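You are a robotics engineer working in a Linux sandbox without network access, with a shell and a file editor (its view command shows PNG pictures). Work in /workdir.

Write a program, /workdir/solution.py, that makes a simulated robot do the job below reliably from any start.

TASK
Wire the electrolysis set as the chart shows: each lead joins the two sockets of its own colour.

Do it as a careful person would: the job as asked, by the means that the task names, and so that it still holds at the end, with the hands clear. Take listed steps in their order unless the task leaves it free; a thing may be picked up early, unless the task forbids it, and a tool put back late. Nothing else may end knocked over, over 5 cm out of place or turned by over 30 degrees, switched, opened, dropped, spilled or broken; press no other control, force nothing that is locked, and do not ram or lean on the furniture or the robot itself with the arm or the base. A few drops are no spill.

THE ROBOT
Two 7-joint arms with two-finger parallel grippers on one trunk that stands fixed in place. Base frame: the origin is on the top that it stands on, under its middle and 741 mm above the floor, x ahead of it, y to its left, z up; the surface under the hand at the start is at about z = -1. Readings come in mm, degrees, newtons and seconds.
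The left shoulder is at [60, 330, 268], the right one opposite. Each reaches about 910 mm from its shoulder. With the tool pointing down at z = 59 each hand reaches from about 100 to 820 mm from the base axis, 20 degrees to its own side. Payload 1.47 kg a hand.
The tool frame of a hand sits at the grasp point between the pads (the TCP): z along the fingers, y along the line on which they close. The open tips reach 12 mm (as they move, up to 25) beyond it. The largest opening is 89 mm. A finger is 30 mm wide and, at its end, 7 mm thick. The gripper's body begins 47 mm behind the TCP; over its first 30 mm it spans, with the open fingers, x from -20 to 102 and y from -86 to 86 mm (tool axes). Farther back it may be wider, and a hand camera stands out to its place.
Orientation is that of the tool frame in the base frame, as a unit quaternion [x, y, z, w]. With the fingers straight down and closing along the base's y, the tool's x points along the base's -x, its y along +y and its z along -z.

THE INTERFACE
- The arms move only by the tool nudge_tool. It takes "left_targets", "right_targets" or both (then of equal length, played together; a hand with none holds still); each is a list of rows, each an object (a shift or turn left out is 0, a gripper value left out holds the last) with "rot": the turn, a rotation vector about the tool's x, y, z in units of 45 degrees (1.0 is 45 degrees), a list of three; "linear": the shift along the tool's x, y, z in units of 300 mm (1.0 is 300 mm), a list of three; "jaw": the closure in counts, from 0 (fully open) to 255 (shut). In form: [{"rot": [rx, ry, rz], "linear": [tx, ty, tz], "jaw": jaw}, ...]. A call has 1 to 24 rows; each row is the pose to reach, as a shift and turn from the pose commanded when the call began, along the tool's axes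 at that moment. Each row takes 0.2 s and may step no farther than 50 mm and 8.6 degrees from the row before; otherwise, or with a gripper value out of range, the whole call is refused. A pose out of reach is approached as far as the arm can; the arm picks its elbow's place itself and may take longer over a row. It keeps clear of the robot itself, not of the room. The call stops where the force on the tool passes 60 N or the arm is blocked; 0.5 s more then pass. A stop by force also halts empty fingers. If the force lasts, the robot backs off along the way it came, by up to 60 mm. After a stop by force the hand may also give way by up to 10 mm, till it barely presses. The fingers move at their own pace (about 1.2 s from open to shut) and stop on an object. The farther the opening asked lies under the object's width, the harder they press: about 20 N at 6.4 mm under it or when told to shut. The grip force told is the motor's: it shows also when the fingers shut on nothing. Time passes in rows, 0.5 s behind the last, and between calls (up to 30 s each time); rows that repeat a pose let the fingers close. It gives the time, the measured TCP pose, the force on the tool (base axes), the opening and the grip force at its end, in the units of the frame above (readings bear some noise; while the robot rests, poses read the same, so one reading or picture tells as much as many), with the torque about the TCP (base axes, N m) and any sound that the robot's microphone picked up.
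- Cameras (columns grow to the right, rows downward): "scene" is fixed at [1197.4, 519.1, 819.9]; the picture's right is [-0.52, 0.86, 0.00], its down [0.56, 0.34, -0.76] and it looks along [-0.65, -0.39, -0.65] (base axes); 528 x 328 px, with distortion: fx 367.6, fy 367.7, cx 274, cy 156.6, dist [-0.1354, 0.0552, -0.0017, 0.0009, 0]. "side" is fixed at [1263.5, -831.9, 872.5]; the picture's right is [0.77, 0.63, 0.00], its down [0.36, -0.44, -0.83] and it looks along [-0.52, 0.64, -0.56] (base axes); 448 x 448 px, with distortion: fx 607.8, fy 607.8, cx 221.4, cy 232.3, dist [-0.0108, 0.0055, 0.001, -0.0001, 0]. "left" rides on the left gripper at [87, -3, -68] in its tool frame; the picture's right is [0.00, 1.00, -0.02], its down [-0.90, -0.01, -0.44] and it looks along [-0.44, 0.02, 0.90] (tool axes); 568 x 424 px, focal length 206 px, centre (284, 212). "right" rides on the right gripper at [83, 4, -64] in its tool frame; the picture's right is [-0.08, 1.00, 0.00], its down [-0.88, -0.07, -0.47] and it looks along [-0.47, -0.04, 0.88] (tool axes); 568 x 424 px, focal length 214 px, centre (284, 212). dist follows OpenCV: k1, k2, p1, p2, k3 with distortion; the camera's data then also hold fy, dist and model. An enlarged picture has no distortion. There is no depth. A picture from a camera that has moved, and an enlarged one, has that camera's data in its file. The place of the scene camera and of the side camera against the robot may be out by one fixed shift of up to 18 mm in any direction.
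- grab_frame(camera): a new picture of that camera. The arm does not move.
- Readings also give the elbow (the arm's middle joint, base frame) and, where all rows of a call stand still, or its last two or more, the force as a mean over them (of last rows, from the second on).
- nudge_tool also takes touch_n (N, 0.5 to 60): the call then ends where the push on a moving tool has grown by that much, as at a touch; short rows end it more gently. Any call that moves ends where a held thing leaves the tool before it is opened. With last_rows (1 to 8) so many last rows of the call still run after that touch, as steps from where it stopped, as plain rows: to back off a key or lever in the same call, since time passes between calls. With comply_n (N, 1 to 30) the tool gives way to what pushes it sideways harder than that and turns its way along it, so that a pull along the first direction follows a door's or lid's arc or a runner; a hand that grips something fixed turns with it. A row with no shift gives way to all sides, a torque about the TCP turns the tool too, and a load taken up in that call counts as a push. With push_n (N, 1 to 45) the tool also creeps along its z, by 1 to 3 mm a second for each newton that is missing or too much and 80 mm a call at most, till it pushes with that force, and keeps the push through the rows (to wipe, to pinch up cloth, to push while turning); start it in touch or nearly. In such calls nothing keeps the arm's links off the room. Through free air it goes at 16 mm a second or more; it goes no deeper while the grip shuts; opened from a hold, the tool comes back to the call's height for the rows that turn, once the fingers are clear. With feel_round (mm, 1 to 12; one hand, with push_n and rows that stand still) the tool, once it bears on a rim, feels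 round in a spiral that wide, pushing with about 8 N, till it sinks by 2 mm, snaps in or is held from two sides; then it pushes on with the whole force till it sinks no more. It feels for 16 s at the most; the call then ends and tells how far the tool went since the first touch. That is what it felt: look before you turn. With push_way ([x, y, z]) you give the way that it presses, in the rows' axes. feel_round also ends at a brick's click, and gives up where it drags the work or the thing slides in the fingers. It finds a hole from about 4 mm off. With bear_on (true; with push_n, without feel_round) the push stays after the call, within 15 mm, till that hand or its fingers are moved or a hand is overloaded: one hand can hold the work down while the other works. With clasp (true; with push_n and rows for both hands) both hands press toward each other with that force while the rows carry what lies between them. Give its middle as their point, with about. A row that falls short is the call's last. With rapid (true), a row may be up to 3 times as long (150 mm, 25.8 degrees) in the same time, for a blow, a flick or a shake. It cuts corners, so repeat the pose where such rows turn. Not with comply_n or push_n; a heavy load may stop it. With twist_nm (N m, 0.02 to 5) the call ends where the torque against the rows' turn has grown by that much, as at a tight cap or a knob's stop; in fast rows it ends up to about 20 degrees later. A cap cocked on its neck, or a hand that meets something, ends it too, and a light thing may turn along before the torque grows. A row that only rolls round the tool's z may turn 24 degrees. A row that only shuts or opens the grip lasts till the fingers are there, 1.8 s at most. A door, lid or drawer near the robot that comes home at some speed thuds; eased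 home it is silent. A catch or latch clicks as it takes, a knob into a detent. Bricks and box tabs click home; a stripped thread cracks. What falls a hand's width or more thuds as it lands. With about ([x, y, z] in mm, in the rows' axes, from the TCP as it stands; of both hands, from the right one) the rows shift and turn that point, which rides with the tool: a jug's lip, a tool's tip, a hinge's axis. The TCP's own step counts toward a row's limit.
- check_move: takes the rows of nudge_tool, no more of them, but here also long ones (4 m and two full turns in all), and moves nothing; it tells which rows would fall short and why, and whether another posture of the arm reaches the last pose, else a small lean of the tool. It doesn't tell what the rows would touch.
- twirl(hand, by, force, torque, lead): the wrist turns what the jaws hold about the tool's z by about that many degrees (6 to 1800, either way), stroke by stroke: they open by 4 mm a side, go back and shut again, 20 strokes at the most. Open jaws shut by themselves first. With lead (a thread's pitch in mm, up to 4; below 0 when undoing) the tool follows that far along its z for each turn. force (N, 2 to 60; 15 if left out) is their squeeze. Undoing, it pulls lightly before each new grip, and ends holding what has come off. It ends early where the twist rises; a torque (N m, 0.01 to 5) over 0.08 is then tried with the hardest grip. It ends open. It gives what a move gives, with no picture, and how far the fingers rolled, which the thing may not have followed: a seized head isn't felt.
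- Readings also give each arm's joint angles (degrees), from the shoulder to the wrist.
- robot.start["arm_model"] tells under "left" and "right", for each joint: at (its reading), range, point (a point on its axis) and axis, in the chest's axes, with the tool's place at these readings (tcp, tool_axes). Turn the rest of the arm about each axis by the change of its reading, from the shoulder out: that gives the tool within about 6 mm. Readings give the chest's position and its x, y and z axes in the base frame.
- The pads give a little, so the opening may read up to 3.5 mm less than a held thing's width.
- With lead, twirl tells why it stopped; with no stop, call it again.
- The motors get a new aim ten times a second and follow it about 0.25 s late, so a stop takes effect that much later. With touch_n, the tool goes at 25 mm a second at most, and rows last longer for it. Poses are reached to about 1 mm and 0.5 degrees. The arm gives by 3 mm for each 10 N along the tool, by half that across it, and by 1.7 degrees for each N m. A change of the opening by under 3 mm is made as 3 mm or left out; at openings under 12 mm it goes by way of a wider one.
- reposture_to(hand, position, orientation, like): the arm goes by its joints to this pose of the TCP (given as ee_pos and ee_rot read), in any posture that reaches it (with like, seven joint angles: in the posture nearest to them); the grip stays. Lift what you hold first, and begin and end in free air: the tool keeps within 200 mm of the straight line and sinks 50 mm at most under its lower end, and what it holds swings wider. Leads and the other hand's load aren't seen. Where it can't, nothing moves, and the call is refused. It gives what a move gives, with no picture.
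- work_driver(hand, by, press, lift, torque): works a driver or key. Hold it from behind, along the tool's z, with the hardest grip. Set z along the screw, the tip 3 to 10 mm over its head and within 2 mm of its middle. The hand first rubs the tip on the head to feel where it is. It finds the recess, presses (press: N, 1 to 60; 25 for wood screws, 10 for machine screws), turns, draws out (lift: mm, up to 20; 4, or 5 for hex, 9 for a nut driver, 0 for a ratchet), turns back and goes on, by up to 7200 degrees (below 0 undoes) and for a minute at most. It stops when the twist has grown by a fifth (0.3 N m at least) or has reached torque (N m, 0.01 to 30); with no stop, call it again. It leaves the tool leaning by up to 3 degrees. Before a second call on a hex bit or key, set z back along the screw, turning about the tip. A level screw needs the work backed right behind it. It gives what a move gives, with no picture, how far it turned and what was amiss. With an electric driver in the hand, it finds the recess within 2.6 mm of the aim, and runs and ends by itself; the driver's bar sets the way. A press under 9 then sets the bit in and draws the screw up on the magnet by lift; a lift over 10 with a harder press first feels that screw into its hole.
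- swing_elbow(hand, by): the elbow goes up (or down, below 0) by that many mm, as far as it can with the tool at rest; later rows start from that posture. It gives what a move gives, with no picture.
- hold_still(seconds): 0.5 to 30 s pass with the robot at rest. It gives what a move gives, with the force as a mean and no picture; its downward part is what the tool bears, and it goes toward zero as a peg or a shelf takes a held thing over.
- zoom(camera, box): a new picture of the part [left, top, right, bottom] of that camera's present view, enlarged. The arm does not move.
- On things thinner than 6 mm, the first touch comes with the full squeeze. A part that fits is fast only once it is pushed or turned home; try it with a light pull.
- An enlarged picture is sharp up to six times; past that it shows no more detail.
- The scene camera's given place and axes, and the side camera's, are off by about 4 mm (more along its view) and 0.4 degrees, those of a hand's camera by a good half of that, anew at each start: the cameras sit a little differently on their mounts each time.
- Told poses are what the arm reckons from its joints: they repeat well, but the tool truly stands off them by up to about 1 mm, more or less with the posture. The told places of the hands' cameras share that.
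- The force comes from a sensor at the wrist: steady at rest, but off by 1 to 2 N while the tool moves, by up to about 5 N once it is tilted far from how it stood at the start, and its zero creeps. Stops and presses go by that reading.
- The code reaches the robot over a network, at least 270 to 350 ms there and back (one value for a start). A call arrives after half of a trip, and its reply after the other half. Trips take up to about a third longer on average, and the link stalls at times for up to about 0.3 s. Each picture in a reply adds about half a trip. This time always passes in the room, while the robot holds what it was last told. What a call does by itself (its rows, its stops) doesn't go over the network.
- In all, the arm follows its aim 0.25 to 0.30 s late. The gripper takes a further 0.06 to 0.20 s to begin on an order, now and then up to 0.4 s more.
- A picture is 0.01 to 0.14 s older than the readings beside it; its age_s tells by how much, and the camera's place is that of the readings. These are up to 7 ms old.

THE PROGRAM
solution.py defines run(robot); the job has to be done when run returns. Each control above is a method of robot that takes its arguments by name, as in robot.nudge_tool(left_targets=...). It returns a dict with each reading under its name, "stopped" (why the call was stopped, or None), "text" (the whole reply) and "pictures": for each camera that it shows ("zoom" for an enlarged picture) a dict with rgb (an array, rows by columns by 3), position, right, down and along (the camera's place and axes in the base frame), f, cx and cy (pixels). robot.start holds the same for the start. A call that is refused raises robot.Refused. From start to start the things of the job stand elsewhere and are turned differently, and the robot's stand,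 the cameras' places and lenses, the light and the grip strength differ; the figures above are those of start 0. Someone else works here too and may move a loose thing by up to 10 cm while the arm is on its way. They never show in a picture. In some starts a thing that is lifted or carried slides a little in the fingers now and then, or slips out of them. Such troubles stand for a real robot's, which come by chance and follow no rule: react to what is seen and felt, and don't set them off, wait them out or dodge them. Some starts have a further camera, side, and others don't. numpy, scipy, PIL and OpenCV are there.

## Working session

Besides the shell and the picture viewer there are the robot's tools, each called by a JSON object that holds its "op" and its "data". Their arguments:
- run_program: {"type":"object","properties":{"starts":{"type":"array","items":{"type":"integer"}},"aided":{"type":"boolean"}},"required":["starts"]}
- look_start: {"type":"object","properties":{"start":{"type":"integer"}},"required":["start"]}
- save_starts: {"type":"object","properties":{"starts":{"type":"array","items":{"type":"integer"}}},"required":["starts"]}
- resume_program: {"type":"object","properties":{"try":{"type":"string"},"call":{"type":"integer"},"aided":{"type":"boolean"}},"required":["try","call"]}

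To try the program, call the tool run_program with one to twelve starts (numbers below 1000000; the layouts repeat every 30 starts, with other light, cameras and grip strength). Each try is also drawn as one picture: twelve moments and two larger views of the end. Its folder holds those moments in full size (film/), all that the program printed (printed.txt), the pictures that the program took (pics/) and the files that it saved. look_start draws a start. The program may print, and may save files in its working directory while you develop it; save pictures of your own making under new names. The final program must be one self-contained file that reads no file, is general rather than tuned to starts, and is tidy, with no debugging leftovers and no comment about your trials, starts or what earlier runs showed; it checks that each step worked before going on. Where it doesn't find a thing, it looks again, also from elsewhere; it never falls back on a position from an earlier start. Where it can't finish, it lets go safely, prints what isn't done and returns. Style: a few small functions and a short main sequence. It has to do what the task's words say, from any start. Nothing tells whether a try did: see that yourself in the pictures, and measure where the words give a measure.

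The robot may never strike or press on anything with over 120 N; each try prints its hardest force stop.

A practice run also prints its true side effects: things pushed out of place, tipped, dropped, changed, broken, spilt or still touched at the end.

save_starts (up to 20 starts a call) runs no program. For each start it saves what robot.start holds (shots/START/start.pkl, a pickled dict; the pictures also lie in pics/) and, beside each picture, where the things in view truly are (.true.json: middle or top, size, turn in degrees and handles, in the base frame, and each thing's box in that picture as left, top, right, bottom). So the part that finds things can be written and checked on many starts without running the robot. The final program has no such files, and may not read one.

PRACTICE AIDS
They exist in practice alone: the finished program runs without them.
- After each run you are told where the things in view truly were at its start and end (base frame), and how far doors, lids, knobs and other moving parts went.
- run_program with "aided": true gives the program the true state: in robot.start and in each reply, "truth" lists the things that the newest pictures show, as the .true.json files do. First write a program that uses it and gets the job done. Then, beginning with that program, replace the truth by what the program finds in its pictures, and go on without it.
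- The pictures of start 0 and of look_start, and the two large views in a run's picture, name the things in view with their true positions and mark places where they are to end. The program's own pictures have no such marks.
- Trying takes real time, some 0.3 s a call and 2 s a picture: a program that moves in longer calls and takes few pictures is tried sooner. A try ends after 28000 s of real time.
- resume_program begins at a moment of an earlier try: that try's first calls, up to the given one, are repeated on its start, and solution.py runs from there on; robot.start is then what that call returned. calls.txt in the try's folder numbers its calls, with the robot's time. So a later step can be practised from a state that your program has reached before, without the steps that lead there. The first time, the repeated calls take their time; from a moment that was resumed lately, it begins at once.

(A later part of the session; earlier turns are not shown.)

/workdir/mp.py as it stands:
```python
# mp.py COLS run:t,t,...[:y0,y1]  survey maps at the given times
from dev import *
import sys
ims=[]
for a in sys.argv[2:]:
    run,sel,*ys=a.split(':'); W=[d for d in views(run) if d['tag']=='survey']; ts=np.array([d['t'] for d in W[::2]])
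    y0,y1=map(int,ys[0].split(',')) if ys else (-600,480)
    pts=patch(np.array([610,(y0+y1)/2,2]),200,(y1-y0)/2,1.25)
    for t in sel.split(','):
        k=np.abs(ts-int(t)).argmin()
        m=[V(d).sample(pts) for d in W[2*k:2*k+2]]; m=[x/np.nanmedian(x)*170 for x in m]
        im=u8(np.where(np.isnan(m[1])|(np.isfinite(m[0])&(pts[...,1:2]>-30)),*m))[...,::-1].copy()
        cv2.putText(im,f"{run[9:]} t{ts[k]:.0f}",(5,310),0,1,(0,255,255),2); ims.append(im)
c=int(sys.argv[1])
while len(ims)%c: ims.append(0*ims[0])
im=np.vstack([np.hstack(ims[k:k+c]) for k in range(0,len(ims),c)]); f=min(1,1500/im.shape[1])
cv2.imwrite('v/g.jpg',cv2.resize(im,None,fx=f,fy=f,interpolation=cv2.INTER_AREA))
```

{"op": "run_program", "data": {"starts": [63,75,85,87,88,73,65,72,77,86,67,62]}}

```text
start 63: the program ran to its end; ended at 920 s after 439 calls; force stops 0; side effects: none; picture: runs/034_start63/film.png
truly, at the start (base frame, mm): red lead middle [656.0, 296.0, 0.0]; red plug middle [662.0, 192.0, 2.0], turned 14.0 degrees; red plug middle [688.0, 205.0, 2.0], turned 16.0 degrees; yellow lead middle [691.0, -269.0, -2.0]; yellow plug middle [695.0, -401.0, 2.0], turned -156.0 degrees; yellow plug middle [640.0, -355.0, 2.0], turned -23.0 degrees; blue lead middle [557.0, -253.0, -1.0]; blue plug middle [526.0, -354.0, 2.0], turned 154.0 degrees; blue plug middle [490.0, -335.0, 2.0], turned -29.0 degrees; black lead middle [576.0, 269.0, -2.0]; black plug middle [618.0, 181.0, 2.0], turned -172.0 degrees; black plug middle [568.0, 156.0, 2.0], turned -143.0 degrees; wiring chart middle [219.0, -91.0, 121.0], turned 85.0 degrees; battery block middle [416.0, -129.0, 35.0], turned 92.0 degrees; foot switch middle [419.0, -234.0, 36.0], turned 92.0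 degrees; hand electrode middle [407.0, 195.0, 41.0], turned 92.0 degrees
truly, at the end (base frame, mm): red lead middle [540.0, 180.0, 19.0]; red plug middle [457.0, 302.0, 37.0], turned 86.0 degrees; red plug middle [464.0, 59.0, 37.0], turned 92.0 degrees; yellow lead middle [549.0, -108.0, 15.0]; yellow plug middle [469.0, -233.0, 37.0], turned -92.0 degrees; yellow plug middle [458.0, 13.0, 37.0], turned -88.0 degrees; blue lead middle [563.0, 151.0, 18.0]; blue plug middle [462.0, 104.0, 37.0], turned 92.0 degrees; blue plug middle [464.0, 198.0, 37.0], turned 96.0 degrees; black lead middle [549.0, -39.0, 35.0]; black plug middle [473.0, -128.0, 37.0], turned 91.0 degrees; black plug middle [469.0, -33.0, 36.0], turned -146.0 degrees; foot switch middle [418.0, -234.0, 36.0], turned 91.0 degrees; hand electrode middle [406.0, 196.0, 41.0], turned 92.0 degrees; needle dock middle [399.0, 301.0, 63.0], turned 92.0 degrees; battery block middle [412.0, -130.0, 35.0], turned 91.0 degrees
Setback: the red plug sat badly in the fingers
All four leads are plugged in.

start 75: the program ran to its end; ended at 839 s after 401 calls; force stops 0; side effects: none; picture: runs/034_start75/film.png
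truly, at the start (base frame, mm): red lead middle [641.0, 234.0, -4.0]; red plug middle [637.0, 139.0, -1.0], turned 156.0 degrees; red plug middle [559.0, 140.0, -1.0], turned -36.0 degrees; yellow lead middle [691.0, -318.0, -12.0]; yellow plug middle [663.0, -439.0, 0.0], turned 160.0 degrees; yellow plug middle [620.0, -397.0, -1.0], turned 154.0 degrees; blue lead middle [551.0, -313.0, -3.0]; blue plug middle [576.0, -416.0, -1.0], turned 180.0 degrees; blue plug middle [505.0, -418.0, 0.0], turned -16.0 degrees; black lead middle [541.0, 265.0, -4.0]; black plug middle [535.0, 146.0, 0.0], turned -174.0 degrees; black plug middle [523.0, 187.0, 0.0], turned 8.0 degrees; hand electrode middle [381.0, 122.0, 40.0], turned 94.0 degrees; needle dock middle [373.0, 228.0, 63.0], turned 94.0 degrees; electrolysis unit middle [392.0, -41.0, 45.0], turned 94.0 degrees; wiring chart middle [198.0, -45.0, 125.0], turned 89.0 degrees
truly, at the end (base frame, mm): red lead middle [513.0, 115.0, 15.0]; red plug middle [443.0, -15.0, 36.0], turned 96.0 degrees; red plug middle [428.0, 232.0, 36.0], turned -92.0 degrees; yellow lead middle [537.0, -176.0, 16.0]; yellow plug middle [461.0, -306.0, 36.0], turned 93.0 degrees; yellow plug middle [437.0, -63.0, 36.0], turned 93.0 degrees; blue lead middle [497.0, 116.0, 27.0]; blue plug middle [441.0, 32.0, 36.0], turned 101.0 degrees; blue plug middle [435.0, 127.0, 36.0], turned -79.0 degrees; black lead middle [504.0, -182.0, 12.0]; black plug middle [465.0, -200.0, 37.0], turned 86.0 degrees; black plug middle [450.0, -109.0, 36.0], turned -132.0 degrees; foot switch middle [410.0, -310.0, 35.0], turned 94.0 degrees; battery block middle [403.0, -204.0, 34.0], turned 93.0 degrees; needle dock middle [368.0, 228.0, 63.0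], turned 94.0 degrees; hand electrode middle [375.0, 122.0, 40.0], turned 94.0 degrees
All four leads are plugged in.

start 85: the program ran to its end; ended at 971 s after 470 calls; force stops 0; side effects: none; picture: runs/034_start85/film.png
truly, at the start (base frame, mm): red lead middle [483.0, 264.0, -4.0]; red plug middle [561.0, 193.0, -1.0], turned -136.0 degrees; red plug middle [530.0, 167.0, -1.0], turned 39.0 degrees; yellow lead middle [601.0, -239.0, -2.0]; yellow plug middle [663.0, -344.0, -1.0], turned -12.0 degrees; yellow plug middle [665.0, -306.0, -1.0], turned 100.0 degrees; blue lead middle [558.0, -233.0, -4.0]; blue plug middle [583.0, -314.0, -1.0], turned 158.0 degrees; blue plug middle [542.0, -350.0, -1.0], turned -15.0 degrees; black lead middle [486.0, 338.0, -4.0]; black plug middle [513.0, 237.0, -1.0], turned 11.0 degrees; black plug middle [473.0, 233.0, 3.0], turned -96.0 degrees; hand electrode middle [351.0, 234.0, 39.0], turned 95.0 degrees; electrolysis unit middle [366.0, 70.0, 44.0], turned 95.0 degrees; needle dock middle [341.0, 340.0, 62.0], turned 95.0 degrees; wiring chart middle [183.0, 9.0, 122.0], turned 92.0 degrees
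truly, at the end (base frame, mm): red lead middle [486.0, 231.0, 13.0]; red plug middle [420.0, 100.0, 35.0], turned 100.0 degrees; red plug middle [399.0, 347.0, 35.0], turned -88.0 degrees; yellow lead middle [496.0, -68.0, 30.0]; yellow plug middle [443.0, -196.0, 35.0], turned -86.0 degrees; yellow plug middle [416.0, 53.0, 35.0], turned -85.0 degrees; blue lead middle [455.0, 188.0, 14.0]; blue plug middle [404.0, 240.0, 35.0], turned -84.0 degrees; blue plug middle [415.0, 146.0, 35.0], turned 96.0 degrees; black lead middle [533.0, -37.0, 12.0]; black plug middle [440.0, -91.0, 34.0], turned 104.0 degrees; black plug middle [431.0, 7.0, 35.0], turned -92.0 degrees; foot switch middle [392.0, -200.0, 34.0], turned 95.0 degrees; hand electrode middle [345.0, 234.0, 39.0], turned 95.0 degrees; electrolysis unit middle [363.0, 71.0, 44.0], turned 96.0 degrees; needle dock middle [339.0, 341.0, 62.0], turned 96.0 degrees
Setback: the black plug sat badly in the fingers
Setback: the yellow plug sat badly in the fingers
All four leads are plugged in.

start 87: the program ran to its end; ended at 1110 s after 521 calls; force stops 0; side effects: none; picture: runs/034_start87/film.png
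truly, at the start (base frame, mm): red lead middle [621.0, 362.0, 3.0]; red plug middle [690.0, 278.0, 5.0], turned -162.0 degrees; red plug middle [650.0, 263.0, 5.0], turned 22.0 degrees; yellow lead middle [623.0, -244.0, 2.0]; yellow plug middle [660.0, -362.0, 5.0], turned -20.0 degrees; yellow plug middle [603.0, -349.0, 5.0], turned -4.0 degrees; blue lead middle [503.0, -208.0, 3.0]; blue plug middle [560.0, -292.0, 5.0], turned -127.0 degrees; blue plug middle [525.0, -312.0, 5.0], turned 25.0 degrees; black lead middle [655.0, 304.0, 3.0]; black plug middle [645.0, 204.0, 8.0], turned 131.0 degrees; black plug middle [612.0, 217.0, 5.0], turned -179.0 degrees; hand electrode middle [441.0, 224.0, 44.0], turned 83.0 degrees; battery block middle [400.0, -101.0, 39.0], turned 83.0 degrees; needle dock middle [454.0, 329.0, 66.0], turned 83.0 degrees; foot switch middle [387.0, -206.0, 39.0], turned 83.0 degrees
truly, at the end (base frame, mm): red lead middle [548.0, 196.0, 29.0]; red plug middle [474.0, 79.0, 40.0], turned 87.0 degrees; red plug middle [508.0, 322.0, 40.0], turned -100.0 degrees; yellow lead middle [532.0, -99.0, 19.0]; yellow plug middle [435.0, -212.0, 40.0], turned -100.0 degrees; yellow plug middle [462.0, 35.0, 40.0], turned -97.0 degrees; blue lead middle [517.0, 153.0, 32.0]; blue plug middle [496.0, 218.0, 40.0], turned -97.0 degrees; blue plug middle [480.0, 124.0, 40.0], turned -96.0 degrees; black lead middle [540.0, -27.0, 41.0]; black plug middle [455.0, -108.0, 40.0], turned 79.0 degrees; black plug middle [466.0, -10.0, 40.0], turned -127.0 degrees; hand electrode middle [438.0, 225.0, 44.0], turned 83.0 degrees; needle dock middle [452.0, 330.0, 66.0], turned 83.0 degrees; foot switch middle [386.0, -206.0, 39.0], turned 83.0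 degrees; electrolysis unit middle [415.0, 63.0, 49.0], turned 83.0 degrees
Setback: the red plug could not be gripped
Setback: the red plug sat badly in the fingers
Setback: the red plug sat badly in the fingers
All four leads are plugged in.

start 88: the program ran to its end; ended at 1020 s after 494 calls; force stops 0; side effects: none; picture: runs/034_start88/film.png
truly, at the start (base frame, mm): red lead middle [632.0, 259.0, 0.0]; red plug middle [609.0, 155.0, 2.0], turned -22.0 degrees; red plug middle [572.0, 169.0, 2.0], turned -22.0 degrees; yellow lead middle [604.0, -207.0, 2.0]; yellow plug middle [684.0, -249.0, 2.0], turned -170.0 degrees; yellow plug middle [625.0, -349.0, 2.0], turned -173.0 degrees; blue lead middle [585.0, -248.0, 0.0]; blue plug middle [566.0, -361.0, 2.0], turned 13.0 degrees; blue plug middle [582.0, -325.0, 3.0], turned 177.0 degrees; black lead middle [670.0, 330.0, -1.0]; black plug middle [663.0, 203.0, 2.0], turned 170.0 degrees; black plug middle [569.0, 286.0, 2.0], turned -169.0 degrees; hand electrode middle [418.0, 223.0, 42.0], turned 91.0 degrees; needle dock middle [417.0, 331.0, 65.0], turned 91.0 degrees; electrolysis unit middle [420.0, 56.0, 47.0], turned 91.0 degrees; battery block middle [422.0, -111.0, 36.0], turned 91.0 degrees
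truly, at the end (base frame, mm): red lead middle [549.0, 208.0, 16.0]; red plug middle [473.0, 81.0, 38.0], turned -92.0 degrees; red plug middle [475.0, 333.0, 38.0], turned -92.0 degrees; yellow lead middle [553.0, -89.0, 17.0]; yellow plug middle [472.0, -218.0, 38.0], turned 91.0 degrees; yellow plug middle [466.0, 34.0, 38.0], turned -91.0 degrees; blue lead middle [568.0, 154.0, 31.0]; blue plug middle [477.0, 224.0, 38.0], turned -90.0 degrees; blue plug middle [472.0, 127.0, 38.0], turned -88.0 degrees; black lead middle [525.0, -89.0, 14.0]; black plug middle [482.0, -109.0, 38.0], turned 84.0 degrees; black plug middle [477.0, -13.0, 37.0], turned -117.0 degrees; hand electrode middle [417.0, 224.0, 42.0], turned 91.0 degrees; foot switch middle [420.0, -219.0, 37.0], turned 91.0 degrees; needle dock middle [416.0, 333.0, 65.0], turned 91.0 degrees; electrolysis unit middle [414.0, 57.0, 47.0], turned 91.0 degrees
truly, parts that move: teal mailer front wall turns from 90 (shut) to 0 (open) degrees: 0 at the start, 0 to 0 on the way, 0 at the end
Setback: the blue plug sat badly in the fingers
Setback: the blue cable could not be gripped
Setback: the blue plug sat badly in the fingers
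All four leads are plugged in.

start 73: the program ran to its end; ended at 1012 s after 482 calls; force stops 0; side effects: none; picture: runs/034_start73/film.png
truly, at the start (base frame, mm): red lead middle [614.0, 106.0, -5.0]; red plug middle [573.0, 32.0, -2.0], turned 16.0 degrees; red plug middle [586.0, 2.0, -3.0], turned -101.0 degrees; yellow lead middle [657.0, -425.0, -7.0]; yellow plug middle [676.0, -546.0, -3.0], turned -25.0 degrees; yellow plug middle [622.0, -526.0, -3.0], turned -13.0 degrees; blue lead middle [545.0, -434.0, -5.0]; blue plug middle [500.0, -534.0, -3.0], turned -24.0 degrees; blue plug middle [527.0, -523.0, -3.0], turned -20.0 degrees; black lead middle [586.0, 176.0, -6.0]; black plug middle [655.0, 93.0, -3.0], turned -165.0 degrees; black plug middle [608.0, 76.0, -3.0], turned 160.0 degrees; hand electrode middle [406.0, 68.0, 36.0], turned 88.0 degrees; needle dock middle [410.0, 170.0, 58.0], turned 88.0 degrees; foot switch middle [389.0, -348.0, 31.0], turned 88.0 degrees; battery block middle [393.0, -246.0, 30.0], turned 88.0 degrees
truly, at the end (base frame, mm): red lead middle [518.0, 51.0, 19.0]; red plug middle [464.0, 167.0, 32.0], turned -88.0 degrees; red plug middle [457.0, -69.0, 32.0], turned 86.0 degrees; yellow lead middle [531.0, -236.0, 11.0]; yellow plug middle [437.0, -349.0, 32.0], turned 172.0 degrees; yellow plug middle [447.0, -113.0, 32.0], turned -93.0 degrees; blue lead middle [560.0, 16.0, 13.0]; blue plug middle [458.0, -24.0, 32.0], turned 87.0 degrees; blue plug middle [461.0, 66.0, 32.0], turned -95.0 degrees; black lead middle [533.0, -165.0, 37.0]; black plug middle [451.0, -247.0, 32.0], turned -76.0 degrees; black plug middle [454.0, -158.0, 32.0], turned -99.0 degrees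; battery block middle [392.0, -245.0, 30.0], turned 88.0 degrees; needle dock middle [407.0, 170.0, 58.0], turned 87.0 degrees; foot switch middle [388.0, -347.0, 31.0], turned 88.0 degrees; hand electrode middle [405.0, 68.0, 36.0], turned 88.0 degrees
Setback: the black plug sat badly in the fingers
Setback: the red plug sat badly in the fingers
Setback: the red plug sat badly in the fingers
All four leads are plugged in.

start 65: the program ran to its end; ended at 857 s after 423 calls; force stops 0; side effects: none; picture: runs/034_start65/film.png
truly, at the start (base frame, mm): red lead middle [690.0, 204.0, 0.0]; red plug middle [692.0, 109.0, 2.0], turned -23.0 degrees; red plug middle [635.0, 101.0, 2.0], turned -19.0 degrees; yellow lead middle [672.0, -392.0, -1.0]; yellow plug middle [689.0, -491.0, 2.0], turned 175.0 degrees; yellow plug middle [631.0, -512.0, 2.0], turned -59.0 degrees; blue lead middle [555.0, -397.0, 0.0]; blue plug middle [576.0, -518.0, 2.0], turned -174.0 degrees; blue plug middle [488.0, -477.0, 2.0], turned -18.0 degrees; black lead middle [531.0, 176.0, 0.0]; black plug middle [539.0, 72.0, 3.0], turned 38.0 degrees; black plug middle [550.0, 84.0, 2.0], turned -144.0 degrees; hand electrode middle [418.0, 77.0, 41.0], turned 90.0 degrees; battery block middle [415.0, -241.0, 35.0], turned 90.0 degrees; needle dock middle [419.0, 180.0, 63.0], turned 90.0 degrees; foot switch middle [415.0, -344.0, 36.0], turned 90.0 degrees
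truly, at the end (base frame, mm): red lead middle [550.0, 60.0, 15.0]; red plug middle [469.0, -60.0, 36.0], turned 94.0 degrees; red plug middle [472.0, 179.0, 36.0], turned -94.0 degrees; yellow lead middle [550.0, -226.0, 16.0]; yellow plug middle [464.0, -345.0, 37.0], turned 90.0 degrees; yellow plug middle [461.0, -105.0, 37.0], turned -90.0 degrees; blue lead middle [569.0, 26.0, 17.0]; blue plug middle [469.0, -16.0, 37.0], turned 91.0 degrees; blue plug middle [471.0, 77.0, 36.0], turned -93.0 degrees; black lead middle [550.0, -159.0, 43.0]; black plug middle [470.0, -243.0, 37.0], turned -87.0 degrees; black plug middle [471.0, -150.0, 36.0], turned -104.0 degrees; battery block middle [411.0, -242.0, 35.0], turned 89.0 degrees; foot switch middle [415.0, -344.0, 36.0], turned 89.0 degrees; needle dock middle [415.0, 180.0, 63.0], turned 90.0 degrees; hand electrode middle [414.0, 77.0, 41.0], turned 90.0 degrees
Setback: the black plug sat badly in the fingers
All four leads are plugged in.

start 72: the program ran to its end; ended at 839 s after 411 calls; force stops 0; side effects: none; picture: runs/034_start72/film.png
truly, at the start (base frame, mm): red lead middle [743.0, 96.0, -21.0]; red plug middle [669.0, -3.0, 0.0], turned 139.0 degrees; red plug middle [645.0, 105.0, -1.0], turned 95.0 degrees; yellow lead middle [626.0, -353.0, -4.0]; yellow plug middle [582.0, -469.0, -1.0], turned -34.0 degrees; yellow plug middle [578.0, -438.0, -1.0], turned -16.0 degrees; blue lead middle [485.0, -291.0, -3.0]; blue plug middle [499.0, -394.0, -1.0], turned -177.0 degrees; blue plug middle [458.0, -395.0, -1.0], turned 0.0 degrees; black lead middle [616.0, 225.0, -4.0]; black plug middle [552.0, 138.0, -1.0], turned -160.0 degrees; black plug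 middle [543.0, 164.0, -1.0], turned -40.0 degrees; hand electrode middle [395.0, 128.0, 39.0], turned 88.0 degrees; wiring chart middle [205.0, 57.0, 115.0], turned 84.0 degrees; electrolysis unit middle [391.0, -28.0, 44.0], turned 88.0 degrees; needle dock middle [399.0, 230.0, 62.0], turned 88.0 degrees
truly, at the end (base frame, mm): red lead middle [534.0, 111.0, 13.0]; red plug middle [449.0, -7.0, 35.0], turned 92.0 degrees; red plug middle [457.0, 228.0, 35.0], turned 92.0 degrees; yellow lead middle [526.0, -175.0, 13.0]; yellow plug middle [433.0, -288.0, 35.0], turned 134.0 degrees; yellow plug middle [440.0, -53.0, 35.0], turned -92.0 degrees; blue lead middle [551.0, 67.0, 14.0]; blue plug middle [451.0, 39.0, 35.0], turned 87.0 degrees; blue plug middle [454.0, 126.0, 35.0], turned -94.0 degrees; black lead middle [529.0, -106.0, 42.0]; black plug middle [448.0, -186.0, 35.0], turned 89.0 degrees; black plug middle [448.0, -100.0, 35.0], turned -99.0 degrees; needle dock middle [398.0, 230.0, 62.0], turned 88.0 degrees; foot switch middle [381.0, -287.0, 34.0], turned 88.0 degrees; hand electrode middle [395.0, 128.0, 39.0], turned 88.0 degrees; battery block middle [385.0, -185.0, 34.0], turned 88.0 degrees
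Setback: the blue plug sat badly in the fingers
All four leads are plugged in.

start 77: the program ran to its end; ended at 1095 s after 510 calls; force stops 0; side effects: none; picture: runs/034_start77/film.png
truly, at the start (base frame, mm): red lead middle [620.0, 218.0, -5.0]; red plug middle [694.0, 137.0, -2.0], turned -153.0 degrees; red plug middle [603.0, 99.0, -2.0], turned 5.0 degrees; yellow lead middle [783.0, -253.0, -11.0]; yellow plug middle [753.0, -353.0, 0.0], turned 159.0 degrees; yellow plug middle [710.0, -347.0, -2.0], turned 151.0 degrees; blue lead middle [567.0, -291.0, -5.0]; blue plug middle [624.0, -381.0, -2.0], turned -155.0 degrees; blue plug middle [587.0, -397.0, -2.0], turned -158.0 degrees; black lead middle [597.0, 346.0, -5.0]; black plug middle [666.0, 255.0, -2.0], turned -155.0 degrees; black plug middle [531.0, 239.0, -2.0], turned -26.0 degrees; battery block middle [489.0, -175.0, 35.0], turned 98.0 degrees; foot switch middle [505.0, -281.0, 36.0], turned 99.0 degrees; electrolysis unit middle [467.0, -10.0, 44.0], turned 99.0 degrees; electrolysis board middle [472.0, -9.0, -2.0], turned 99.0 degrees
truly, at the end (base frame, mm): red lead middle [561.0, 149.0, 12.0]; red plug middle [502.0, 16.0, 33.0], turned 100.0 degrees; red plug middle [472.0, 265.0, 33.0], turned -89.0 degrees; yellow lead middle [583.0, -137.0, 29.0]; yellow plug middle [530.0, -276.0, 33.0], turned -67.0 degrees; yellow plug middle [500.0, -30.0, 33.0], turned -84.0 degrees; blue lead middle [566.0, 108.0, 28.0]; blue plug middle [482.0, 159.0, 33.0], turned -83.0 degrees; blue plug middle [497.0, 60.0, 33.0], turned -73.0 degrees; black lead middle [617.0, -109.0, 17.0]; black plug middle [515.0, -74.0, 33.0], turned 93.0 degrees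; black plug middle [523.0, -174.0, 33.0], turned 96.0 degrees; foot switch middle [483.0, -295.0, 32.0], turned 113.0 degrees; battery block middle [464.0, -180.0, 32.0], turned 96.0 degrees; needle dock middle [415.0, 259.0, 59.0], turned 97.0 degrees; hand electrode middle [424.0, 152.0, 37.0], turned 97.0 degrees
truly, parts that move: teal mailer left front ear turns from 90 (shut) to 0 (open) degrees: -0 at the start, -0 to -0 on the way, -0 at the end
Setback: a lead caught on something or slipped out of the fingers
Setback: there was no room for the fingers round a plug
All four leads are plugged in.

start 86: the program ran to its end; ended at 1091 s after 523 calls; force stops 0; side effects: none; picture: runs/034_start86/film.png
truly, at the start (base frame, mm): red lead middle [545.0, 254.0, -1.0]; red plug middle [602.0, 167.0, 2.0], turned -154.0 degrees; red plug middle [566.0, 147.0, 2.0], turned 25.0 degrees; yellow lead middle [663.0, -236.0, -1.0]; yellow plug middle [676.0, -345.0, 2.0], turned -15.0 degrees; yellow plug middle [581.0, -339.0, 2.0], turned -33.0 degrees; blue lead middle [473.0, -263.0, 0.0]; blue plug middle [528.0, -354.0, 3.0], turned 37.0 degrees; blue plug middle [490.0, -370.0, 2.0], turned 12.0 degrees; black lead middle [552.0, 305.0, 0.0]; black plug middle [606.0, 215.0, 2.0], turned -173.0 degrees; black plug middle [502.0, 192.0, 2.0], turned 164.0 degrees; hand electrode middle [381.0, 184.0, 43.0], turned 95.0 degrees; needle dock middle [372.0, 293.0, 65.0], turned 95.0 degrees; battery block middle [408.0, -150.0, 39.0], turned 94.0 degrees; electrolysis unit middle [395.0, 18.0, 49.0], turned 95.0 degrees
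truly, at the end (base frame, mm): red lead middle [501.0, 169.0, 18.0]; red plug middle [432.0, 38.0, 37.0], turned 96.0 degrees; red plug middle [419.0, 291.0, 37.0], turned -92.0 degrees; yellow lead middle [521.0, -129.0, 25.0]; yellow plug middle [439.0, -259.0, 38.0], turned -86.0 degrees; yellow plug middle [427.0, -8.0, 37.0], turned -91.0 degrees; blue lead middle [516.0, 158.0, 16.0]; blue plug middle [431.0, 84.0, 38.0], turned 94.0 degrees; blue plug middle [426.0, 184.0, 37.0], turned -86.0 degrees; black lead middle [541.0, -96.0, 16.0]; black plug middle [447.0, -152.0, 37.0], turned 99.0 degrees; black plug middle [439.0, -54.0, 37.0], turned 104.0 degrees; foot switch middle [388.0, -263.0, 37.0], turned 94.0 degrees; hand electrode middle [367.0, 180.0, 42.0], turned 94.0 degrees; needle dock middle [360.0, 288.0, 64.0], turned 93.0 degrees; battery block middle [386.0, -155.0, 36.0], turned 92.0 degrees
truly, parts that move: teal mailer left inner wall turns from 90 (shut) to 0 (open) degrees: 0 at the start, 0 to 0 on the way, 0 at the end
Setback: a lead caught on something or slipped out of the fingers
Setback: a lead caught on something or slipped out of the fingers
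Setback: the blue plug sat badly in the fingers
All four leads are plugged in.

start 67: the program ran to its end; ended at 1293 s after 663 calls; force stops 0; side effects: epil pedal tipped; picture: runs/034_start67/film.png
truly, at the start (base frame, mm): red lead middle [645.0, 254.0, -2.0]; red plug middle [611.0, 144.0, 1.0], turned 154.0 degrees; red plug middle [601.0, 176.0, 1.0], turned -9.0 degrees; yellow lead middle [623.0, -344.0, 0.0]; yellow plug middle [680.0, -450.0, 1.0], turned -168.0 degrees; yellow plug middle [606.0, -458.0, 1.0], turned -174.0 degrees; blue lead middle [561.0, -337.0, -2.0]; blue plug middle [532.0, -431.0, 1.0], turned 131.0 degrees; blue plug middle [469.0, -410.0, 1.0], turned -44.0 degrees; black lead middle [557.0, 218.0, -3.0]; black plug middle [572.0, 141.0, 1.0], turned -22.0 degrees; black plug middle [555.0, 100.0, 1.0], turned -123.0 degrees; foot switch middle [384.0, -279.0, 36.0], turned 89.0 degrees; battery block middle [385.0, -173.0, 36.0], turned 89.0 degrees; hand electrode middle [388.0, 154.0, 41.0], turned 89.0 degrees; electrolysis unit middle [386.0, -10.0, 46.0], turned 89.0 degrees
truly, at the end (base frame, mm): red lead middle [523.0, 136.0, 16.0]; red plug middle [445.0, 12.0, 37.0], turned 92.0 degrees; red plug middle [445.0, 259.0, 37.0], turned -94.0 degrees; yellow lead middle [524.0, -169.0, 101.0]; yellow plug middle [553.0, -264.0, 95.0], turned 60.0 degrees; yellow plug middle [436.0, -35.0, 37.0], turned 87.0 degrees; blue lead middle [547.0, 107.0, 16.0]; blue plug middle [447.0, 59.0, 37.0], turned 90.0 degrees; blue plug middle [446.0, 153.0, 37.0], turned -94.0 degrees; black lead middle [541.0, -128.0, 11.0]; black plug middle [445.0, -175.0, 36.0], turned 100.0 degrees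; black plug middle [445.0, -83.0, 37.0], turned -104.0 degrees; foot switch middle [554.0, -263.0, 42.0], turned 120.0 degrees; hand electrode middle [386.0, 154.0, 41.0], turned 89.0 degrees; needle dock middle [385.0, 260.0, 65.0], turned 89.0 degrees; electrolysis unit middle [384.0, -10.0, 46.0], turned 89.0 degrees
truly, parts that move: teal mailer front wall turns from 90 (shut) to 0 (open) degrees: -0 at the start, -0 to -0 on the way, -0 at the end
Setback: a lead caught on something or slipped out of the fingers
Setback: a lead caught on something or slipped out of the fingers
Setback: the yellow cable could not be gripped
Setback: a lead caught on something or slipped out of the fingers
Setback: the yellow cable could not be gripped
Setback: a lead caught on something or slipped out of the fingers
Setback: the yellow cable could not be gripped
Setback: the yellow cable could not be gripped
Setback: the yellow cable could not be gripped
Setback: the yellow cable could not be gripped
Setback: a lead caught on something or slipped out of the fingers
Setback: the yellow plug could not be gripped
Setback: the yellow plug could not be gripped
Not plugged home at both ends: yellow

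start 62: the program ran to its end; ended at 852 s after 406 calls; force stops 0; side effects: none; picture: runs/034_start62/film.png
truly, at the start (base frame, mm): red lead middle [601.0, 330.0, 1.0]; red plug middle [653.0, 218.0, 2.0], turned 15.0 degrees; red plug middle [627.0, 252.0, 2.0], turned 33.0 degrees; yellow lead middle [696.0, -129.0, -2.0]; yellow plug middle [733.0, -235.0, 2.0], turned -156.0 degrees; yellow plug middle [694.0, -245.0, 2.0], turned -165.0 degrees; blue lead middle [568.0, -152.0, 2.0]; blue plug middle [647.0, -237.0, 1.0], turned -153.0 degrees; blue plug middle [547.0, -267.0, 2.0], turned 62.0 degrees; black lead middle [557.0, 412.0, -2.0]; black plug middle [610.0, 322.0, 2.0], turned -1.0 degrees; black plug middle [518.0, 299.0, 2.0], turned -13.0 degrees; wiring chart middle [247.0, 122.0, 121.0], turned 91.0 degrees; hand electrode middle [418.0, 265.0, 42.0], turned 97.0 degrees; electrolysis unit middle [439.0, 102.0, 47.0], turned 97.0 degrees; needle dock middle [405.0, 370.0, 65.0], turned 97.0 degrees
truly, at the end (base frame, mm): red lead middle [554.0, 266.0, 18.0]; red plug middle [492.0, 132.0, 37.0], turned 101.0 degrees; red plug middle [461.0, 376.0, 38.0], turned -86.0 degrees; yellow lead middle [594.0, -29.0, 23.0]; yellow plug middle [521.0, -162.0, 38.0], turned 99.0 degrees; yellow plug middle [491.0, 84.0, 38.0], turned -85.0 degrees; blue lead middle [527.0, 182.0, 33.0]; blue plug middle [475.0, 270.0, 38.0], turned -83.0 degrees; blue plug middle [486.0, 179.0, 38.0], turned -83.0 degrees; black lead middle [610.0, 5.0, 15.0]; black plug middle [518.0, -56.0, 37.0], turned 107.0 degrees; black plug middle [506.0, 39.0, 37.0], turned -92.0 degrees; foot switch middle [469.0, -168.0, 37.0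], turned 97.0 degrees; hand electrode middle [415.0, 263.0, 42.0], turned 97.0 degrees; needle dock middle [401.0, 369.0, 65.0], turned 97.0 degrees; battery block middle [456.0, -63.0, 36.0], turned 96.0 degrees
All four leads are plugged in.
```

```bash
cd /workdir && python3 sm.py -a 034_start67 | cut -c1-240 | sed -n 7,13p; awk '$1>=600' runs/034_start67/log.txt | grep "tail\|DRAW\| plug " | head -12 | cut -c1-140; python3 mp.py 4 034_start67:620,730,770,800,830,860,900,1290:-520,100
```

```text
500 blu l6 (561,208) gap0 w13 held(-22,20,-1) P(16mm,8N,S) e(0.2,0.5)
576 yel r3 (612,-449) gap0 w13 held(-22,20,1) P(5mm,11N) e(1.2,-1.1) P(32mm,7N,S) e(-0.4,-0.6)
692 DRAW yel r (634,-30) gap0 w3
735 yel r0 (591,-100) [land 0 4] gap0 w13 [>> right [ 536. -264. 112. -13. 9. -0.] touch] [>> right [ 558. -268. 73. -7. 1. 0.] touch] [T: a lead caught on something or slipped out of the fingers]
786 yel r0 (504,-175) gap0 w13 [T: a lead caught on something or slipped out of the fingers]
820 DRAW yel r (541,-199) gap0 w0 [T: the yellow cable could not be gripped]
840 yel r0 (502,-176) gap0 w13 [>> right [ 542. -236. 64. 1. 0. 0.] touch] [T: a lead caught on something or slipped out of the fingers]
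  692 DRAW yellow right [633.8 -30.    2. ] -8.12 200.3 [ 528.8 -165.    -5. ] True
  735 plug yellow 0.78 [ 591.2 -100.     2. ] 20.0 clutter 0.11
  786 plug yellow 0.87 [ 503.8 -175.     2. ] -180.0 clutter 0.16
  820 plug yellow 0.82 [ 502.5 -176.2    2. ] -180.0 clutter 0.03
  820 DRAW yellow right [ 541.2 -198.8    2. ] 58.45 227.3 [573.8 -15.   -5. ] False
  840 plug yellow 0.81 [ 502.5 -176.2    2. ] -170.0 clutter 0.07
  876 plug yellow 0.84 [ 500. -165.    2.] -170.0 clutter 0.0
  876 DRAW yellow right [ 545.  -163.8    2. ] 86.87 248.88 [615.  -42.5  -5. ] False
  897 plug yellow 0.86 [ 495.  -168.8    2. ] -170.0 clutter 0.09
  930 plug yellow 0.83 [ 496.2 -167.5    2. ] -180.0 clutter 0.15
  930 DRAW yellow right [ 541.2 -168.8    2. ] 87.06 253.3 [616.2 -35.   -5. ] False
  951 plug yellow 0.83 [ 480.  -168.8    2. ] -180.0 clutter 0.02
```

View /workdir/v/g.jpg

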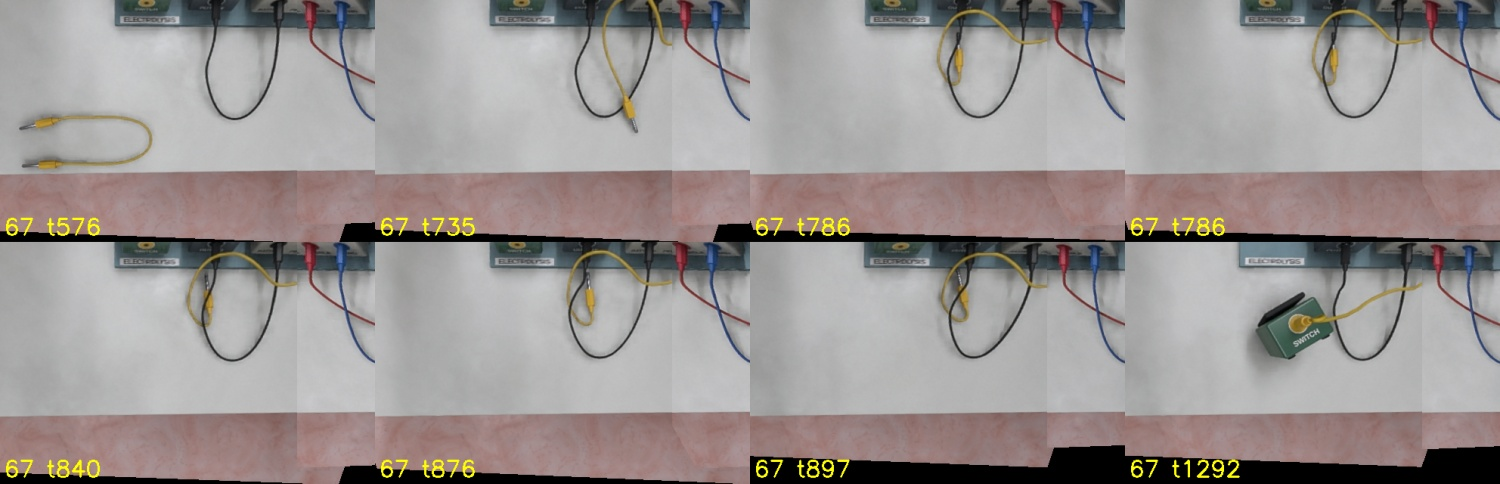

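```bash
cd /workdir && ls && python3 sm.py -a 034_start67 | tail -120
```

```text
__pycache__
base.py
dev.py
ed.py
fin.sh
grid.py
kin.py
lg.sh
mk.sh
mont.py
mp.py
pics
runs
shots
sm.py
smoke.py
solution.py
src
src_v4
src_v5
src_v6
src_v7
src_v8
start0
sv.py
t1.py
t10.py
t11.py
t12.py
t13.py
t14.py
t15.py
t16.py
t17.py
t18.py
t19.py
t2.py
t20.py
t21.py
t3.py
t4.py
t5.py
t6.py
t7.py
t8.py
t9.py
tr.py
util.py
v
== 034_start67 24 steps
59 bla l2 (558,99) gap0 w13 held(-21,20,0) P(12mm,12N,S) e(0.6,0.7)
153 bla r1 (620,-126) gap0 w13 held(-22,20,0) P(14mm,10N,S) e(1.2,0.9)
230 red l7 (602,176) gap0 w13 held(-22,20,0) P(16mm,13N,S) e(0.2,0.6)
323 red l4 (601,134) gap0 w13 held(-22,20,1) P(15mm,7N,S) e(0.2,0.0)
399 blu r5 (532,-431) gap0 w13 held(-23,19,3) P(15mm,7N,S) e(-0.3,1.0)
500 blu l6 (561,208) gap0 w13 held(-22,20,-1) P(16mm,8N,S) e(0.2,0.5)
576 yel r3 (612,-449) gap0 w13 held(-22,20,1) P(5mm,11N) e(1.2,-1.1) P(32mm,7N,S) e(-0.4,-0.6)
692 DRAW yel r (634,-30) gap0 w3
735 yel r0 (591,-100) [land 0 4] gap0 w13 [>> right [ 536. -264. 112. -13. 9. -0.] touch] [>> right [ 558. -268. 73. -7. 1. 0.] touch] [T: a lead caught on something or slipped out of the fingers]
786 yel r0 (504,-175) gap0 w13 [T: a lead caught on something or slipped out of the fingers]
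820 DRAW yel r (541,-199) gap0 w0 [T: the yellow cable could not be gripped]
840 yel r0 (502,-176) gap0 w13 [>> right [ 542. -236. 64. 1. 0. 0.] touch] [T: a lead caught on something or slipped out of the fingers]
876 DRAW yel r (545,-164) gap0 w0 [T: the yellow cable could not be gripped]
897 yel r0 (495,-169) [land 0 4] gap0 w14 [T: a lead caught on something or slipped out of the fingers]
930 DRAW yel r (541,-169) gap0 w0 [T: the yellow cable could not be gripped]
951 DRAW yel r (522,-165) gap0 w0 [T: the yellow cable could not be gripped plugged 0.0 1.0 1.0 1.0 1.0 1.0 1.0 1.0]
974 DRAW yel r (524,-168) gap0 w0 [T: the yellow cable could not be gripped]
995 DRAW yel r (525,-169) gap0 w0 [T: the yellow cable could not be gripped]
1016 DRAW yel r (508,-204) gap0 w3
1050 yel r0 (569,-74) [land 0 4] gap0 w13 [>> right [ 551. -197. 110. -15. 5. 0.] touch] [>> right [ 558. -214. 83. -11. 3. 0.] touch] [T: a lead caught on something or slipped out of the fingers]
1093 yel r0 (500,-195) [land 0 4] gap0 w3 [T: the yellow plug could not be gripped]
1122 yel r0 (539,-206) [land 0 14 land 56 0] gap0 w0 [T: the yellow plug could not be gripped]
1158 DRAW yel r (536,-202) gap0 w3
1192 yel r0 (580,-22) gap0 w13 held(-22,20,0) P(32mm,11N,S) e(-0.1,0.6) [plugged 0.0 1.0 1.0 1.0 1.0 1.0 1.0 1.0 plugged 0.0 1.0 1.0 1.0 1.0 1.0 1.0 1.0 plugged 0.0 1.0 1.0 1.0 1.0 1.0 1.0 1.0]
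```

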